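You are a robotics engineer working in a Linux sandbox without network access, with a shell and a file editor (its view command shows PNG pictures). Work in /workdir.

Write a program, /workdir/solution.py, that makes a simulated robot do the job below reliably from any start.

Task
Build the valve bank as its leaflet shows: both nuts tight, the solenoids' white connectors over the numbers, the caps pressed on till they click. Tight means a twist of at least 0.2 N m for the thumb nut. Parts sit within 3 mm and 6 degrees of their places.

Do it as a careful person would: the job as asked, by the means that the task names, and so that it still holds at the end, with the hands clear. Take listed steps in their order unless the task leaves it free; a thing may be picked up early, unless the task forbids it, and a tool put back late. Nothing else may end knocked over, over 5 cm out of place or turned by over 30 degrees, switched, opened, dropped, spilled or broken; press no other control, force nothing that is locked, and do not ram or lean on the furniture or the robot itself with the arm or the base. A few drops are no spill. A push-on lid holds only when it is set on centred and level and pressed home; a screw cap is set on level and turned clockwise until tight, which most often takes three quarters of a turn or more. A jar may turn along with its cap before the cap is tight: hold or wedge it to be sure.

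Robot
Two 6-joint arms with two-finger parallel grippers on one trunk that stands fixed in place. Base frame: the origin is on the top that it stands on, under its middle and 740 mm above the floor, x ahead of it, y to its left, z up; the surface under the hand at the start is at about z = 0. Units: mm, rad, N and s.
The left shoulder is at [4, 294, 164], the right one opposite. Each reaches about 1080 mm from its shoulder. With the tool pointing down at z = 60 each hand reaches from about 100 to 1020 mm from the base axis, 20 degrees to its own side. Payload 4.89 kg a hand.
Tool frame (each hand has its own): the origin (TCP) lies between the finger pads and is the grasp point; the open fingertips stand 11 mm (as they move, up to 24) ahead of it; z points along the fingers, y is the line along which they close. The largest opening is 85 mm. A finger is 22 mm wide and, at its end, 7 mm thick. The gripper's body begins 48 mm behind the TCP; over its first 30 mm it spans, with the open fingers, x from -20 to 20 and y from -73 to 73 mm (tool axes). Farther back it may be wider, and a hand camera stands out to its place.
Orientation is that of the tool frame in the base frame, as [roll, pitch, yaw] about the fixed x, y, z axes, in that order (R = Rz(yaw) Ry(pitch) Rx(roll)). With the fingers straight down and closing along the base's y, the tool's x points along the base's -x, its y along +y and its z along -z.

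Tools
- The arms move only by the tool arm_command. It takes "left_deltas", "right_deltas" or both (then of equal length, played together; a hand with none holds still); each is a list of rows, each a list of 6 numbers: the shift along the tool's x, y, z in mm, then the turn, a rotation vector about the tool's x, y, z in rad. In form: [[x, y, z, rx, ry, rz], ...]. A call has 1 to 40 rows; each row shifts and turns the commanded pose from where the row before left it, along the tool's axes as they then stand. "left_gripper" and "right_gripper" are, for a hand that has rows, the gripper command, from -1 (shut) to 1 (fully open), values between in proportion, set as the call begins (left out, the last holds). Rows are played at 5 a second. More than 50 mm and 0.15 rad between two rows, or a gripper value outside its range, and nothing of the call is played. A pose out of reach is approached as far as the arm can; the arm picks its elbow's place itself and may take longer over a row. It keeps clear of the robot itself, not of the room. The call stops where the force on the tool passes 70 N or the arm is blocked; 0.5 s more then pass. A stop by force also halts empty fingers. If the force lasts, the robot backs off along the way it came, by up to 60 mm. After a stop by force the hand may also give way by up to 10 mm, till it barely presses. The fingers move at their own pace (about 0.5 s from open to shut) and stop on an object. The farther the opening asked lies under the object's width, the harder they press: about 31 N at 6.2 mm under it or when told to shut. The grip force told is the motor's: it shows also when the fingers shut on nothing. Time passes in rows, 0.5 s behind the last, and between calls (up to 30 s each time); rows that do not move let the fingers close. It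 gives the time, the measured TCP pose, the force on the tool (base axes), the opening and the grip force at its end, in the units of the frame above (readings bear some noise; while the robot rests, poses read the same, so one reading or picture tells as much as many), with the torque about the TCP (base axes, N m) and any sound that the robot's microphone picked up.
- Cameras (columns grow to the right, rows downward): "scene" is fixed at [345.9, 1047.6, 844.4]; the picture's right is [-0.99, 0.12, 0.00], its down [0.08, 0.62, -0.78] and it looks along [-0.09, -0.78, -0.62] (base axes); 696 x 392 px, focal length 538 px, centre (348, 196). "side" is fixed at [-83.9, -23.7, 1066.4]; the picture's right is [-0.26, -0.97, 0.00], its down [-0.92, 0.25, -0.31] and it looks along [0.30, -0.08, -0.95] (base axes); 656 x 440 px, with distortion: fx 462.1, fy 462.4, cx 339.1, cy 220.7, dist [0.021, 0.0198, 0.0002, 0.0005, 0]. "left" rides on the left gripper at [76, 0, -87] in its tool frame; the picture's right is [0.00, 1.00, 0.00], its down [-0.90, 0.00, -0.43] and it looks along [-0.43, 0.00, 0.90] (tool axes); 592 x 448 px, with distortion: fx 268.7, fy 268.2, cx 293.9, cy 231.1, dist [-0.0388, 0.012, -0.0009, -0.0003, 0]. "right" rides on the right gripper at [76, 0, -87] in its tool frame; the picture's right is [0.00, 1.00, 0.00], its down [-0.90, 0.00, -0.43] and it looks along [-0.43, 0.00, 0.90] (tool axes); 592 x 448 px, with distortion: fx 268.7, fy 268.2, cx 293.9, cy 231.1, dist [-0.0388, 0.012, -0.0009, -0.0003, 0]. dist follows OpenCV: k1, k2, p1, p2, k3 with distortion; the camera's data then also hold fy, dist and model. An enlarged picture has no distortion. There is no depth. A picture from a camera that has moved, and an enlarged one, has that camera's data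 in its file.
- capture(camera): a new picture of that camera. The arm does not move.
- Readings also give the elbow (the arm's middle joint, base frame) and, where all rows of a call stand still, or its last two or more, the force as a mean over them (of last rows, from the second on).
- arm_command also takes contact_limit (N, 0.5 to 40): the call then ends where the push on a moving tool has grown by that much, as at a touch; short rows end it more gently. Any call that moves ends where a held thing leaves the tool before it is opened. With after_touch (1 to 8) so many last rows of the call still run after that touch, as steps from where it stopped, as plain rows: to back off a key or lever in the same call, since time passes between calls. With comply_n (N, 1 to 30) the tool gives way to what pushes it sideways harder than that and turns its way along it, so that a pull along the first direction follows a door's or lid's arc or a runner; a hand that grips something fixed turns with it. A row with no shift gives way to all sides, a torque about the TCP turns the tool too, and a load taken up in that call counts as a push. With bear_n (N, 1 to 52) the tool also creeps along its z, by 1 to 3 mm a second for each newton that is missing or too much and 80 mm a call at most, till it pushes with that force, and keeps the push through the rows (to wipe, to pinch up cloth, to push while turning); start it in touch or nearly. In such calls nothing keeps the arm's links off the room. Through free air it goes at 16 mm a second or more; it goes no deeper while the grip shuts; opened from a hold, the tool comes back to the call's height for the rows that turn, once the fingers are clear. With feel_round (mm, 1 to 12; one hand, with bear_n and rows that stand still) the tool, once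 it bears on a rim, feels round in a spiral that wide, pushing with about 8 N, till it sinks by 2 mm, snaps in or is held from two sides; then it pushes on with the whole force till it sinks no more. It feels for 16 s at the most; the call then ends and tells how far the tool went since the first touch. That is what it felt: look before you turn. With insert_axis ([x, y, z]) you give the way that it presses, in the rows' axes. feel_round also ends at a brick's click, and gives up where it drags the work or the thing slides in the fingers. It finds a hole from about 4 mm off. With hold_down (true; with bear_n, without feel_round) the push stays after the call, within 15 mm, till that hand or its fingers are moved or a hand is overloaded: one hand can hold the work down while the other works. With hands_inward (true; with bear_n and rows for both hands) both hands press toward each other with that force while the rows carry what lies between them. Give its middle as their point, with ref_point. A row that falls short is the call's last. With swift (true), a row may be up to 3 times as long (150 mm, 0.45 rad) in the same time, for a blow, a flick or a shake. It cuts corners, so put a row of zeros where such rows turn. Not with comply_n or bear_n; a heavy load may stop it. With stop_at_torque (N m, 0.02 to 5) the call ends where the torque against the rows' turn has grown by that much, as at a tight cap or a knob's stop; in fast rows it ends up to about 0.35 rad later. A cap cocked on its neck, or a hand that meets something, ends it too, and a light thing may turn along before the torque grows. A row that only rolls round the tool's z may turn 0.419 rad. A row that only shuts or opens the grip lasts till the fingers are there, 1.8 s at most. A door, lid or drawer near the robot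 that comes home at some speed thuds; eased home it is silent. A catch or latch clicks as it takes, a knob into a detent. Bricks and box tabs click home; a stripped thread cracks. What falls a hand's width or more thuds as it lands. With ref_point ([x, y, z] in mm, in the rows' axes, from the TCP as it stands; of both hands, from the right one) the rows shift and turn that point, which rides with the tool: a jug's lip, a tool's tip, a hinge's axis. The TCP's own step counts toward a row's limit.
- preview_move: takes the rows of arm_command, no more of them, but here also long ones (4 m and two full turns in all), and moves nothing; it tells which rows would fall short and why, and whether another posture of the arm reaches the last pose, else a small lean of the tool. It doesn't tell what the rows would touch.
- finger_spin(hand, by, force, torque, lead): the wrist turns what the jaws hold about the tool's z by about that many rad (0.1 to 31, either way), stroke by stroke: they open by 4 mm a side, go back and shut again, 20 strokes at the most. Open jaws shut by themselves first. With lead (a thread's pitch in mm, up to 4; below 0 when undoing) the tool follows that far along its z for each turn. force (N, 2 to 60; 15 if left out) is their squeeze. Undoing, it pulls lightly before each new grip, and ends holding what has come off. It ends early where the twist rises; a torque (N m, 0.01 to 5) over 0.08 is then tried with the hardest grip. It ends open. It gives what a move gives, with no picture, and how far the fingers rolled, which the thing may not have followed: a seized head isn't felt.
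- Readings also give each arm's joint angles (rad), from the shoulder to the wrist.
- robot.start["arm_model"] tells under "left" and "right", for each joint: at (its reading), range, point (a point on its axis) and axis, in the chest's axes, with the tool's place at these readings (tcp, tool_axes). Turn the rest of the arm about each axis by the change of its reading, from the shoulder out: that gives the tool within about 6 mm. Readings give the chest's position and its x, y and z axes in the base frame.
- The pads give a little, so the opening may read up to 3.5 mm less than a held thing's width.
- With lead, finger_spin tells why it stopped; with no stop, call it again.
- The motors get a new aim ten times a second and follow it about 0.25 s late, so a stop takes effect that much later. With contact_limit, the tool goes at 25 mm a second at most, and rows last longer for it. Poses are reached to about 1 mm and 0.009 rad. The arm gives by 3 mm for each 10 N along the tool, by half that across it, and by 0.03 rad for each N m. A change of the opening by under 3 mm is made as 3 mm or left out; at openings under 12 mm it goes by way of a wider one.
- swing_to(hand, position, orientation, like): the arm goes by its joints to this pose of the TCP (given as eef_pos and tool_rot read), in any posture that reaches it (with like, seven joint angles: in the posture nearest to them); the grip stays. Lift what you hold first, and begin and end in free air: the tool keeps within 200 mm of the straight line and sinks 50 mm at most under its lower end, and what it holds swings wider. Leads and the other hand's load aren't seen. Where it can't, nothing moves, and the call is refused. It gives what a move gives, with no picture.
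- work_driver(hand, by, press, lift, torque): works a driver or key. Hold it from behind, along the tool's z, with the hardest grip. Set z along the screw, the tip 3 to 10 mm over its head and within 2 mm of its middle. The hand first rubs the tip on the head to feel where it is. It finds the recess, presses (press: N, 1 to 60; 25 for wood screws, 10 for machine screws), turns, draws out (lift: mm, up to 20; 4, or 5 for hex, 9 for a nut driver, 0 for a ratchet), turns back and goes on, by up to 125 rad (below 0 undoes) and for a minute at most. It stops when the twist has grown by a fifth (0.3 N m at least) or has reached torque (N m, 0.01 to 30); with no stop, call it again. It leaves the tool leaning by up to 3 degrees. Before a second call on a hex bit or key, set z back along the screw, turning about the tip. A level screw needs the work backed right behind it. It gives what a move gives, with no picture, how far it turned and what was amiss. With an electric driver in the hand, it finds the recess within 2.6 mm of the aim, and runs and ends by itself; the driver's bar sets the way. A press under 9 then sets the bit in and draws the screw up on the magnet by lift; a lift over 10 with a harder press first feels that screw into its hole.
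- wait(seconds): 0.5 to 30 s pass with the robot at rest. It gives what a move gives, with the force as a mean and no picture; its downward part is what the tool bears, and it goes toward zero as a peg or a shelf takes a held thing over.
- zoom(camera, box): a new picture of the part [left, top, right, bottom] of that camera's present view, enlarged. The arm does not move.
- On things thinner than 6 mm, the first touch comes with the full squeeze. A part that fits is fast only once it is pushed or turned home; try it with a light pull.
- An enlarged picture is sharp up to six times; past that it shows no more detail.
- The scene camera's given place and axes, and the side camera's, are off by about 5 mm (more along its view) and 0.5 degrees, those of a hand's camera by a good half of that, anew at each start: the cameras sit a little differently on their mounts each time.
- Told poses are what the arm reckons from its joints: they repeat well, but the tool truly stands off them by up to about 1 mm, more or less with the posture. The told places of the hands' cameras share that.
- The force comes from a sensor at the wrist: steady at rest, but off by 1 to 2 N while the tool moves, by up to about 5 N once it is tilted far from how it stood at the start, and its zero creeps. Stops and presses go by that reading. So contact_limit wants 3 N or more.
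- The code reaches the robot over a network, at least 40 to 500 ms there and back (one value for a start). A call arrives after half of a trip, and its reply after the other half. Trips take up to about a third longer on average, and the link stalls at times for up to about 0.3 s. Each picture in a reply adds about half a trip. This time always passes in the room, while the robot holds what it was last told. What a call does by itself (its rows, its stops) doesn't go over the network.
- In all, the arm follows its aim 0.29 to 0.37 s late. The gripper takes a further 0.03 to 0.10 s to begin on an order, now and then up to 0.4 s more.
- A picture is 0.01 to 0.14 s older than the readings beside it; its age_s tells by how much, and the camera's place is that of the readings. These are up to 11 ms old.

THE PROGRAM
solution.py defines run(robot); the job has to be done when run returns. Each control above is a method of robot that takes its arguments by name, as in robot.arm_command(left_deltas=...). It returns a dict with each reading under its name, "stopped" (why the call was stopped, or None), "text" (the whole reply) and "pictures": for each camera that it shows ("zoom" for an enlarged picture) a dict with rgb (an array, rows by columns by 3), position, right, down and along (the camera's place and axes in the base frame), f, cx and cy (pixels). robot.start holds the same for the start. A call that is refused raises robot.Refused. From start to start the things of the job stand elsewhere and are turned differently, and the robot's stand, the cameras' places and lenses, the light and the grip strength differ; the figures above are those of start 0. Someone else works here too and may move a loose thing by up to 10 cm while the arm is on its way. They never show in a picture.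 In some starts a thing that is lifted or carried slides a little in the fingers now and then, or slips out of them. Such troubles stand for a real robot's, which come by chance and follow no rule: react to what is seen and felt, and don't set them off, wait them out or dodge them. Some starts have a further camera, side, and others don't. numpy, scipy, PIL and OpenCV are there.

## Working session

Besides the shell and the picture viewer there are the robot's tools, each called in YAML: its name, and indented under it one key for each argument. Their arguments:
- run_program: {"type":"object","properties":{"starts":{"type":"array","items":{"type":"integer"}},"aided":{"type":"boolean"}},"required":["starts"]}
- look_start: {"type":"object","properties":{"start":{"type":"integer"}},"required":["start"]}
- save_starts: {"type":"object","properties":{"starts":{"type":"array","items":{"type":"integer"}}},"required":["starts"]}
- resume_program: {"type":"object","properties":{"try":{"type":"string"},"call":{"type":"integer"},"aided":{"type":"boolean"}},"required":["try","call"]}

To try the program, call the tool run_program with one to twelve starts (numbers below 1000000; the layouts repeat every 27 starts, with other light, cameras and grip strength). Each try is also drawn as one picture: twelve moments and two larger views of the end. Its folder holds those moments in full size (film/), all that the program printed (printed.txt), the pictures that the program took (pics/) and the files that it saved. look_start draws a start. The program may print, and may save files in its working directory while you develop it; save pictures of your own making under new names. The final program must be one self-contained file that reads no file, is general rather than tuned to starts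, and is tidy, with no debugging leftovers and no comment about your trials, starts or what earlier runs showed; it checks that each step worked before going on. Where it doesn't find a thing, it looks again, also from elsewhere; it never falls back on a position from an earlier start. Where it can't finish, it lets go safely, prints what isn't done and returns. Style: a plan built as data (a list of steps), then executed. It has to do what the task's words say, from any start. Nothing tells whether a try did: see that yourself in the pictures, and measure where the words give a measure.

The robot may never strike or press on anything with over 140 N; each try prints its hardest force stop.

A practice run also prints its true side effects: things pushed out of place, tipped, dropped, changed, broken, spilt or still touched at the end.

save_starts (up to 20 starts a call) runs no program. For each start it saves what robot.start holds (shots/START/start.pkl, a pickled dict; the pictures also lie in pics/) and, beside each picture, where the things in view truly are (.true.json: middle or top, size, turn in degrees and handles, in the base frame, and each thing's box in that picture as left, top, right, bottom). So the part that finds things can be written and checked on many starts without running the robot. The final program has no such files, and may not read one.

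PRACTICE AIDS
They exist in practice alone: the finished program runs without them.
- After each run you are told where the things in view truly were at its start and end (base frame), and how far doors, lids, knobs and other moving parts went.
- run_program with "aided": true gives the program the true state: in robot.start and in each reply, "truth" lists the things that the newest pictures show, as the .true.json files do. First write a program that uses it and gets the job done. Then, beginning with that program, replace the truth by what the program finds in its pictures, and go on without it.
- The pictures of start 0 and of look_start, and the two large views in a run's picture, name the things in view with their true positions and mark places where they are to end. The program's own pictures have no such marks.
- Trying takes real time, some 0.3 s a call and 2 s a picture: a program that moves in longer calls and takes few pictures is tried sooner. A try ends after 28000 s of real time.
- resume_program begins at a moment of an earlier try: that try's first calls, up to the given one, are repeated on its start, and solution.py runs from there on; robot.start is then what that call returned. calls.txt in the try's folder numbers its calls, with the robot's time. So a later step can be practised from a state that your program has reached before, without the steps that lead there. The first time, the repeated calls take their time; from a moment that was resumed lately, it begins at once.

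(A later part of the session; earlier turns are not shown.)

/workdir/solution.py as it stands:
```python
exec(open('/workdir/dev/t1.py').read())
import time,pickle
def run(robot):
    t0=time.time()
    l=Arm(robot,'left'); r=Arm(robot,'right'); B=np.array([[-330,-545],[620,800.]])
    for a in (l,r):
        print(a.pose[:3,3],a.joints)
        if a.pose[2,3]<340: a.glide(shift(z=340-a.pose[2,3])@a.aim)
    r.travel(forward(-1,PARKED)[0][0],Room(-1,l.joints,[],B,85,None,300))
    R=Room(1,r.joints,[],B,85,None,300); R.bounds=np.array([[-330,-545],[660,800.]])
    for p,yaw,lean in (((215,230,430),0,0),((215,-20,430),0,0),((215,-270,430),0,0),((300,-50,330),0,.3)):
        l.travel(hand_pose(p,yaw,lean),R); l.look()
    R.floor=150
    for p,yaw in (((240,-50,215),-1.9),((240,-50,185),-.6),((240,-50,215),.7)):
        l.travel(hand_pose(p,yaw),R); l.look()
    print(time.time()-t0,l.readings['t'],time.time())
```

```bash
cd /workdir
cat tmp/nut2.py; cat runs/017_start0/solution.py | tail -45; cat runs/017_start0/printed.txt | cut -c1-200 | tail -32; cat runs/005_start0/pics/023_zoom.json; echo; cat runs/005_start0/pics/024_left.json
```

```text
exec(open('/workdir/dev/t1.py').read())
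def nuts(robot,a):
    t=robot.capture(camera=a.name)['truth']
    t=t['things'] if isinstance(t,dict) else t
    print('     ',[(x['centre'],x['yaw'],x['tilt']) for x in t if 'nut' in x['name'] and x['centre'][2]>30])
def run(robot):
    l=Arm(robot,'left'); r=Arm(robot,'right')
    robot.start['pictures']={'right':load('/workdir/start0/pics/000_right.png'),'left':load('/workdir/start0/pics/000_left.png')}
    l.grip(0)
    for tq in (.2,.3,.4,.55):
        q=l.joints[5]; l.play([[0,0,0,0,0,.04]]*14,stop_at_torque=tq); rep(l,'tq %.2f turned %.3f'%(tq,l.joints[5]-q))
        l.grip(34); l.glide(l.aim@turn(z=-.3)); l.grip(0)
    nuts(robot,l)
    l.grip(40); l.glide(shift(z=60)@l.aim)
    l.mount=np.load('/workdir/tmp/mount0.npy'); M=M0
    park(l,r); r.mount=twist([1.094,3.783,-5.322,0.011,-0.002,-0.002]); M=shift(203.611,-53.071,.507)@turn(z=-1.57023)
    held=pick(r,l,NUT,shift(47,-130,0),6.5,24.6,2.6)
    place=shift(100,0,57.6)@turn(z=1.87+.4)
    held,M=hover(r,l,NUT,held,M,place,16)
    G=M@place@inverse(held)
    r.settle(shift(z=16)@G,.3); rep(r,'above',shift(z=16)@G)
    hit=r.probe(shift(z=-20)@r.aim,4); rep(r,'down',G); print(r.joints); nuts(robot,r)
    r.play([np.zeros(6)]*5,bear_n=6,comply_n=2); rep(r,'bear',G)
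    for k in range(9):
        q=r.joints[5]; n=int((2.9-q)/.41)
        s=r.play([[0,0,1.25*.41/2/PI,0,0,.41]]*n,stop_at_torque=.2); rep(r,'stroke %.2f'%(r.joints[5]-q),G); nuts(robot,r)
        if s: break
        r.grip(34); r.play([[0,0,0,0,0,-.41]]*14); rep(r,'back',G); r.grip(0)
    for tq in (.1,.2,.3):
        q=r.joints[5]; r.play([[0,0,0,0,0,.04]]*10,stop_at_torque=tq); rep(r,'tq %.2f turned %.3f'%(tq,r.joints[5]-q)); nuts(robot,r)
        r.grip(34); r.glide(r.aim@turn(z=-.3)); r.grip(0)
exec(open('/workdir/dev/t1.py').read())
def run(robot):
    l=Arm(robot,'left'); r=Arm(robot,'right')
    robot.start['pictures']={'right':load('/workdir/start0/pics/000_right.png'),'left':load('/workdir/start0/pics/000_left.png')}
    l.grip(40); l.glide(shift(z=60)@l.aim)
    l.mount=np.load('/workdir/tmp/mount0.npy'); M=M0
    T=relay(l,r,NUT,shift(47,-130,0),6.5,24.6,-1.5,-.35,(310,60)); truths(robot,l,'nut')
    held=pick(l,r,NUT,T,6.5,24.6,0)
    place=shift(100,0,57.6)@turn(z=PI/2+1.6)
    held,M=hover(l,r,NUT,held,M,place,16)
    G=M@place@inverse(held)
    l.settle(shift(z=16)@G,.3); rep(l,'above',shift(z=16)@G)
    hit=l.probe(shift(z=-20)@l.aim,4); rep(l,'down',G); print(l.joints); truths(robot,l,'nut')
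    l.play([np.zeros(6)]*5,bear_n=6,comply_n=2); rep(l,'bear',G)
    for k in range(9):
        q=l.joints[5]; n=int((2.9+q)/.41)
        s=l.play([[0,0,1.25*.41/2/PI,0,0,.41]]*n,stop_at_torque=.2); rep(l,'stroke %.2f'%(l.joints[5]-q),G); truths(robot,l,'nut')
        if s: break
        l.grip(34); l.play([[0,0,0,0,0,-.41]]*int((2.9-l.joints[5])/.41)); rep(l,'back',G); l.grip(0)
    for tq in (.2,.25,.5):
        l.grip(34); l.glide(l.aim@turn(z=.5)) if l.joints[5]>0 else l.glide(l.aim@turn(z=-.5)); l.grip(0)
        q=l.joints[5]; l.play([[0,0,0,0,0,.06]]*10,stop_at_torque=tq); rep(l,'tq %.2f turned %.3f'%(tq,l.joints[5]-q)); truths(robot,l,'nut')
    l.grip(40); l.glide(shift(z=60)@l.aim)
[1.094 0.368 1.81  2.185 1.567 2.693]
      [([204.0, -153.0, 74.0], 44.0, 0), ([204.0, 47.0, 67.0], -58.0, 0)]
bear [204.4, -154.3, 95.6] err [-0.  -0.6  7.6][-0.003  0.004  0.005] F [-0.2, 1.1, 4.9] T [0.05, 0.11, -0.03] w 24.8 31.0   t 403.4
stroke -5.32 [205.4, -153.4, 94.5] err [1.  0.3 6.5][ 0.004  0.004 -0.957] F [2.6, 0.2, 5.0] T [0.16, 0.06, 0.02] w 24.5 30.7   t 407.0
      [([204.0, -153.0, 73.0], 101.0, 0), ([204.0, 47.0, 67.0], -58.0, 0)]
back [204.3, -154.2, 92.4] err [-0.1 -0.5  4.4][ 0.004 -0.    -0.002] F [0.0, -0.3, -0.4] T [0.04, -0.02, -0.02] w 34.0 0.1   t 412.5
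stroke -5.33 [204.9, -153.3, 91.5] err [0.5 0.4 3.5][ 0.002 -0.    -0.953] F [-0.1, 3.0, 3.2] T [0.2, -0.03, 0.01] w 24.8 31.1   t 417.2
      [([204.0, -153.0, 72.0], 159.0, 0), ([204.0, 47.0, 67.0], -58.0, 0)]
back [204.6, -153.9, 91.2] err [ 0.2 -0.2  3.2][ 0.     0.001 -0.004] F [0.3, -0.5, -0.6] T [0.07, 0.03, 0.0] w 34.0 0.0   t 422.6
stroke -5.33 [204.5, -153.0, 90.2] err [0.1 0.7 2.2][-0.002 -0.004 -0.952] F [-0.4, 3.9, 3.2] T [0.17, 0.01, 0.01] w 24.8 31.2   t 427.3
      [([204.0, -153.0, 71.0], -140.0, 0), ([204.0, 47.0, 67.0], -58.0, 0)]
back [204.4, -154.0, 88.7] err [-0.  -0.3  0.7][ 0.    -0.002 -0.004] F [0.4, -0.4, -0.2] T [0.06, 0.04, -0.02] w 34.0 0.2   t 432.7
stroke -5.33 [204.7, -153.2, 88.3] err [0.3 0.5 0.3][-0.002 -0.004 -0.953] F [0.5, 3.1, 0.3] T [0.11, 0.03, 0.01] w 24.8 31.0   t 437.4
      [([204.0, -153.0, 70.0], -83.0, 0), ([204.0, 47.0, 67.0], -58.0, 0)]
back [204.7, -154.2, 87.8] err [ 0.3 -0.5 -0.2][ 0.004  0.002 -0.004] F [0.7, -0.2, -0.3] T [0.03, 0.09, 0.0] w 33.7 0.0   t 442.4
stroke -5.33 [205.3, -153.5, 86.4] err [ 0.9  0.2 -1.6][ 0.002 -0.001 -0.952] F [3.1, 2.7, 0.6] T [0.04, 0.05, 0.0] w 25.2 31.2   t 447.1
      [([204.0, -153.0, 69.0], -27.0, 0), ([204.0, 47.0, 67.0], -58.0, 0)]
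back [204.8, -153.7, 86.5] err [ 0.4 -0.  -1.5][-0.002 -0.001 -0.002] F [0.2, 0.1, -0.3] T [-0.01, 0.01, -0.01] w 34.0 0.1   t 452.2
stroke -5.33 [205.2, -153.4, 85.4] err [ 0.8  0.3 -2.6][ 0.    -0.005 -0.954] F [0.2, 3.1, 0.1] T [0.01, 0.06, 0.03] w 25.2 31.1   t 456.9
      [([204.0, -153.0, 68.0], 28.0, 0), ([204.0, 47.0, 67.0], -58.0, 0)]
back [204.5, -154.0, 85.5] err [ 0.1 -0.3 -2.5][ 0.002 -0.    -0.002] F [0.5, 0.0, -0.1] T [0.02, 0.06, -0.02] w 34.0 0.1   t 461.9
stroke -5.33 [205.2, -153.5, 84.5] err [ 0.8  0.2 -3.5][ 0.001 -0.002 -0.95 ] F [3.2, 1.9, 0.1] T [0.15, 0.02, 0.07] w 25.2 31.1   t 466.7
      [([204.0, -153.0, 67.0], 82.0, 0), ([204.0, 47.0, 67.0], -58.0, 0)]
back [204.1, -154.1, 84.2] err [-0.3 -0.4 -3.8][ 0.002  0.002 -0.003] F [0.3, -0.5, -0.1] T [0.08, 0.04, 0.0] w 34.0 0.1   t 471.7
stroke -0.84 [203.4, -153.5, 83.9] err [-1.   0.2 -4.1][-0.003  0.004  0.841] F [0.6, 0.2, 0.2] T [0.1, 0.06, -0.15] w 24.5 30.6 stopped in row 3 (left hand): the torque grew by the amount asked; the 
      [([204.0, -153.0, 67.0], 30.0, 0), ([204.0, 47.0, 67.0], -58.0, 0)]
tq 0.20 turned -0.167 [203.3, -153.1, 84.0]  F [1.3, 0.7, 0.0] T [0.06, 0.11, -0.17] w 24.5 30.9 stopped in row 4 (left hand): the torque grew by the amount asked; the commanded pose is now the measur
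      [([204.0, -153.0, 67.0], 22.0, 0), ([204.0, 47.0, 67.0], -58.0, 0)]
tq 0.25 turned -0.049 [203.6, -152.6, 83.8]  F [1.4, 0.0, -0.3] T [0.08, 0.03, -0.2] w 24.5 30.3 stopped in row 3 (left hand): the torque grew by the amount asked; the commanded pose is now the measur
      [([204.0, -153.0, 67.0], 20.0, 0), ([204.0, 47.0, 67.0], -58.0, 0)]
tq 0.50 turned -0.589 [204.4, -152.2, 83.7]  F [4.0, -0.2, -0.3] T [0.03, 0.06, 0.24] w 25.2 30.8   t 494.9
      [([204.0, -153.0, 67.0], -3.0, 0), ([204.0, 47.0, 67.0], -58.0, 0)]
{"position": [311.6, 259.2, 159.4], "right": [1.0, -0.0023, -0.0046], "down": [0.0028, -0.5232, 0.8522], "along": [-0.0044, -0.8522, -0.5232], "f": 800.5, "cx": 292.4, "cy": 273.5, "age_s": 0.066}
{"position": [311.5, 259.2, 159.3], "right": [1.0, -0.0018, -0.0052], "down": [0.0036, -0.5231, 0.8523], "along": [-0.0043, -0.8523, -0.5231], "f": 268.7, "cx": 293.9, "cy": 231.1, "fy": 268.2, "dist": [-0.0388, 0.012, -0.0009, -0.0003, 0], "model": "radial", "age_s": 0.08}
```

```bash
cd /workdir && wc -l src/*.py && cat src/a_base.py src/b_shapes.py src/c_view.py
```

```text
   74 src/a_base.py
  120 src/b_shapes.py
  137 src/c_view.py
   90 src/d_kin.py
  141 src/e_room.py
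  158 src/f_arm.py
   75 src/g_things.py
  256 src/h_chart.py
 1051 total
"""Builds the valve bank of the leaflet with a two-armed robot.

The program surveys the bench with the hand cameras, reads the solenoids' order off
the leaflet, writes the job down as a list of steps and carries them out. Poses are
4x4 matrices in the base frame; units are mm, rad and N.
"""
import itertools
from collections import namedtuple
from dataclasses import dataclass
from functools import cached_property
from operator import attrgetter

import cv2
import numpy as np
from scipy.spatial.transform import Rotation

PI = np.pi
UP = np.array([0.0, 0.0, 1.0])


class Trouble(Exception):
    """A move or a check went wrong; the step may be tried again."""


# ---------------------------------------------------------------- poses

def shift(x=0.0, y=0.0, z=0.0):
    pose = np.eye(4)
    pose[:3, 3] = x, y, z
    return pose


def turn(x=0.0, y=0.0, z=0.0):
    pose = np.eye(4)
    pose[:3, :3] = cv2.Rodrigues(np.array([x, y, z], float))[0]
    return pose


def twist(step):
    """The pose of a shift followed by a rotation vector."""
    return shift(*step[:3]) @ turn(*step[3:])


def untwist(pose):
    return np.r_[pose[:3, 3], Rotation.from_matrix(pose[:3, :3]).as_rotvec()]


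def inverse(pose):
    back = np.eye(4)
    back[:3, :3] = pose[:3, :3].T
    back[:3, 3] = -pose[:3, :3].T @ pose[:3, 3]
    return back


def apply(pose, points):
    return np.asarray(points, float) @ pose[:3, :3].T + pose[:3, 3]


def heading(pose):
    return np.arctan2(pose[1, 0], pose[0, 0])


def wrap(angle):
    return (angle + PI) % (2 * PI) - PI


def norm(vectors):
    return np.linalg.norm(vectors, axis=-1)


def hand_pose(position, yaw=0.0, lean=0.0):
    """Fingers down, the camera looking toward `yaw`; `lean` raises them that way."""
    return shift(*position) @ turn(z=yaw) @ turn(y=PI - lean)


# ---------------------------------------------------------------- shapes

Box = namedtuple('Box', 'low high colour')
Rod = namedtuple('Rod', 'radius bottom top colour x y', defaults=(0.0, 0.0))
Hole = namedtuple('Hole', 'radius z x y', defaults=(0.0, 0.0))


def box(length, width, bottom, top, colour, x=0.0, y=0.0):
    return Box(np.array([x - length / 2, y - width / 2, bottom]),
               np.array([x + length / 2, y + width / 2, top]), colour)


def ring(radius, z, x, y, count):
    """Points on a level circle, and its tangents there."""
    angle = np.arange(count) * 2 * PI / count
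    c, s = np.cos(angle), np.sin(angle)
    return np.c_[x + radius * c, y + radius * s, np.full(count, z)], np.c_[-s, c, 0 * c]


def line(start, end, spacing):
    """Points on a straight edge, its corners left out, and its direction there."""
    start, end = np.asarray(start, float), np.asarray(end, float)
    length = norm(end - start)
    count = max(2, int(length / spacing))
    share = (np.arange(count)[:, None] + 1) / (count + 1)
    return start + share * (end - start), np.tile((end - start) / length, (count, 1))


def hull_points(solid):
    if isinstance(solid, Box):
        return np.array(list(itertools.product(*zip(solid.low, solid.high))))
    return np.vstack([ring(solid.radius, z, solid.x, solid.y, 16)[0]
                      for z in (solid.bottom, solid.top)])


def blocks(solid, points, eye):
    """Which of the points the solid hides from the eye."""
    skin = 0.25
    way = eye - points
    way = np.where(np.abs(way) < 1e-9, 1e-9, way)
    if isinstance(solid, Box):
        a, b = (solid.low + skin - points) / way, (solid.high - skin - points) / way
        enter, leave = np.minimum(a, b).max(1), np.maximum(a, b).min(1)
    else:
        a = (solid.bottom + skin - points[:, 2]) / way[:, 2]
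        b = (solid.top - skin - points[:, 2]) / way[:, 2]
        out, flat = points[:, :2] - [solid.x, solid.y], way[:, :2]
        square = (flat ** 2).sum(1)
        middle = -(out * flat).sum(1) / square
        spread = middle ** 2 - ((out ** 2).sum(1) - (solid.radius - skin) ** 2) / square
        half = np.where(spread > 0, np.sqrt(np.abs(spread)), -1.0)
        enter = np.maximum(np.minimum(a, b), middle - half)
        leave = np.minimum(np.maximum(a, b), middle + half)
    return (enter < leave) & (leave > 0) & (enter < 1)


def solid_gap(solid, points):
    """How far the points lie outside the solid; below zero inside it."""
    if isinstance(solid, Box):
        over = np.maximum(solid.low - points, points - solid.high)
    else:
        z = points[..., 2]
        over = np.stack([norm(points[..., :2] - [solid.x, solid.y]) - solid.radius,
                         np.maximum(solid.bottom - z, z - solid.top)], -1)
    return norm(np.maximum(over, 0)) + np.minimum(over.max(-1), 0)


class Shape:
    """Boxes and upright rods, with the mouths of their holes, in a frame of their own."""

    def __init__(self, solids, holes=(), spacing=2.0):
        self.solids, self.holes, self.spacing = list(solids), list(holes), spacing
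        self.hulls = [hull_points(solid) for solid in self.solids]
        self.corners = np.vstack(self.hulls)
        self.middle = (self.corners.min(0) + self.corners.max(0)) / 2
        self.radius = norm(self.corners - self.middle).max()

    @cached_property
    def creases(self):
        pieces = [self._circle(hole.radius, hole.z, hole) for hole in self.holes]
        for solid, corners in zip(self.solids, self.hulls):
            if isinstance(solid, Rod):
                pieces += [self._circle(solid.radius, z, solid) for z in (solid.bottom, solid.top)]
            else:
                pieces += [line(a, b, self.spacing) for a, b in itertools.combinations(corners, 2)
                           if (a != b).sum() == 1]
        return pieces

    def _circle(self, radius, z, where):
        return ring(radius, z, where.x, where.y, int(max(24, 2 * PI * radius / self.spacing)))

    def gap(self, points):
        return np.min([solid_gap(solid, points) for solid in self.solids], axis=0)

    def hides(self, points, eye):
        return np.any([blocks(solid, points, eye) for solid in self.solids], axis=0)

    def far_to_near(self, eye):
        """The solids' numbers, in an order in which later ones hide earlier ones."""
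        low = np.array([hull.min(0) for hull in self.hulls])
        high = np.array([hull.max(0) for hull in self.hulls])
        before = (((low[:, None] >= high) & (eye > high)) | ((high[:, None] <= low) & (eye < low))).any(2)
        return np.argsort(before.sum(1) - before.sum(0))

    def edges(self, eye):
        """The creases and outlines that are seen from the eye: points and tangents."""
        pieces = list(self.creases)
        for rod in self.solids:
            if isinstance(rod, Rod):
                out = eye[:2] - [rod.x, rod.y]
                if norm(out) > rod.radius * 1.5:
                    for sign in (-1, 1):
                        angle = np.arctan2(out[1], out[0]) + sign * np.arccos(rod.radius / norm(out))
                        x, y = rod.x + rod.radius * np.cos(angle), rod.y + rod.radius * np.sin(angle)
                        pieces.append(line([x, y, rod.bottom], [x, y, rod.top], self.spacing))
        points, tangents = (np.vstack(part) for part in zip(*pieces))
        seen = ~self.hides(points, eye)
        return points[seen], tangents[seen]


# ---------------------------------------------------------------- pictures

class View:
    """A picture with its camera. `mount` is the camera's true pose in its told one."""

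    def __init__(self, picture, mount=None):
        self.rgb = np.ascontiguousarray(picture['rgb'][..., :3])
        self.told = shift(*picture['position'])
        axes = np.array([picture['right'], picture['down'], picture['along']], float).T
        self.told[:3, :3] = Rotation.from_matrix(axes).as_matrix()
        self.pose = self.told if mount is None else self.told @ mount
        self.focal = np.array([picture['f'], picture.get('fy', picture['f'])], float)
        self.centre = np.array([picture['cx'], picture['cy']], float) - 0.5
        self.lens = np.array(picture.get('dist', np.zeros(5)), float)
        self.size = np.array(self.rgb.shape[1::-1])
        self.smooth = cv2.GaussianBlur(self.rgb.astype(np.float32), (0, 0), 0.8)
        self.screens = []

    @property
    def eye(self):
        return self.pose[:3, 3]

    def pixels(self, points):
        """Where points of the camera's frame show; far outside if they are not ahead."""
        ahead = points[..., 2] > 5
        depth = np.where(ahead, points[..., 2], 1.0)
        x, y = points[..., 0] / depth, points[..., 1] / depth
        k1, k2, p1, p2, k3 = self.lens
        r2 = x * x + y * y
        gain = 1 + r2 * (k1 + r2 * (k2 + r2 * k3))
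        bent = np.stack([x * gain + 2 * p1 * x * y + p2 * (r2 + 2 * x * x),
                         y * gain + p1 * (r2 + 2 * y * y) + 2 * p2 * x * y], -1)
        return np.where((ahead & (r2 < 4))[..., None], bent * self.focal + self.centre, -1e4)

    def project(self, points):
        return self.pixels(apply(inverse(self.pose), points))

    def inside(self, pixels, border=2):
        return ((pixels >= border) & (pixels < self.size - 1 - border)).all(-1)

    def screened(self, points):
        """Which points lie behind the things that are known to stand in the way."""
        hidden = np.zeros(len(points), bool)
        for shape, pose in self.screens:
            back = inverse(pose)
            hidden |= shape.hides(apply(back, points), apply(back, self.eye))
        return hidden

    def on_level(self, pixel, z):
        """Where the ray through a pixel meets the level plane at height z."""
        flat = (np.asarray(pixel, float) - self.centre) / self.focal
        flat = cv2.undistortPoints(flat.reshape(1, 1, 2), np.eye(3), self.lens).ravel()
        ray = self.pose[:3, :3] @ np.r_[flat, 1.0]
        return self.eye + ray * (z - self.eye[2]) / min(ray[2], -1e-6)

    def scale(self, point):
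        """Pixels to the mm at a point."""
        return self.focal[0] / max(apply(inverse(self.pose), point)[2], 5.0)

    def sample(self, pixels, image=None):
        pixels = pixels.astype(np.float32)
        return cv2.remap(self.smooth if image is None else image, pixels[..., 0], pixels[..., 1],
                         cv2.INTER_LINEAR, borderMode=cv2.BORDER_REPLICATE)


def outline(view, shape, placed):
    """The visible edges of a shape at `placed` (camera frame): points, pixels, normals."""
    points, tangents = shape.edges(inverse(placed)[:3, 3])
    pixels = view.pixels(apply(placed, points))
    along = view.pixels(apply(placed, points + 0.1 * tangents)) - pixels
    keep = view.inside(pixels) & ~view.screened(apply(view.pose @ placed, points))
    normals = along[:, ::-1] * [1, -1] / (norm(along)[:, None] + 1e-9)
    return points[keep], pixels[keep], normals[keep]


def nearest_edges(view, pixels, normals, reach):
    """How far along its normal each pixel has an edge of the picture, and how strong."""
    count = int(np.ceil(reach)) + 2
    steps = np.arange(-count, count + 1.0)
    across = pixels[:, None] + steps[None, :, None] * normals[:, None]
    along = normals[:, None, ::-1] * [1.5, -1.5]
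    profile = np.sqrt(sum(view.sample(across + k * along) for k in (-1, 0, 1)) / 3 + 8)
    slope = norm(profile[:, 2:] - profile[:, :-2])
    before, here, after = slope[:, :-2], slope[:, 1:-1], slope[:, 2:]
    steps = steps[2:-2]
    merit = np.where((here >= before) & (here > after), np.sqrt(here), 0)
    merit = merit * np.exp(-(steps / reach) ** 2)
    best = np.arange(len(pixels)), merit.argmax(1)
    bend = np.minimum(before[best] - 2 * here[best] + after[best], -1e-6)
    fine = np.clip(0.5 * (before[best] - after[best]) / bend, -0.5, 0.5)
    return steps[best[1]] + fine, np.where(merit[best] > 0, here[best], 0)


Fit = namedtuple('Fit', 'values support count')
EDGE_CONTRAST = 0.3


def fit_edges(views, shape, place, spreads, reaches):
    """Fits a shape's edges to pictures.

    `place(values, view)` gives the shape's pose in a view's camera frame. The values begin
    at zero and are expected within `spreads`. Edges are sought within each of `reaches`
    (mm) in turn. The support is the share of the visible edges that the pictures show.
    """
    spreads = np.asarray(spreads, float)
    values, support, count = np.zeros(len(spreads)), 0.0, 0
    for reach in reaches:
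        slopes, gaps, strengths, tolerances = [], [], [], []
        for view in views:
            placed = place(values, view)
            points, pixels, normals = outline(view, shape, placed)
            if len(points) < 8:
                continue
            scale = view.focal[0] / apply(placed, points)[:, 2].mean()
            span = max(reach * scale, 2.0)
            gap, strength = nearest_edges(view, pixels, normals, span)
            nudged = [view.pixels(apply(place(values + nudge, view), points))
                      for nudge in np.diag(spreads * 1e-3)]
            slopes.append(np.stack([((n - pixels) * normals).sum(1) * 1e3 for n in nudged], 1))
            gaps.append(gap)
            strengths.append(strength)
            tolerances.append(np.full(len(gap), span / 4))
        if not gaps:
            return Fit(values, 0.0, 0)
        slope, gap, strength, tolerance = map(np.concatenate, (slopes, gaps, strengths, tolerances))
        trust = np.clip(strength / EDGE_CONTRAST - 0.7, 0, 2) / tolerance ** 2 / 8
        step = np.zeros(len(spreads))
        for _ in range(6):
            weight = trust / (1 + ((gap - slope @ step) / tolerance) ** 2)
            step = np.linalg.solve(slope.T * weight @ slope + np.eye(len(step)),
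                                   slope.T @ (weight * gap) - values / spreads)
        values = values + step * spreads
        close = np.abs(gap - slope @ step) < 2 * tolerance
        support, count = np.mean(close & (strength > EDGE_CONTRAST)), len(gap)
    return Fit(values, support, count)
```

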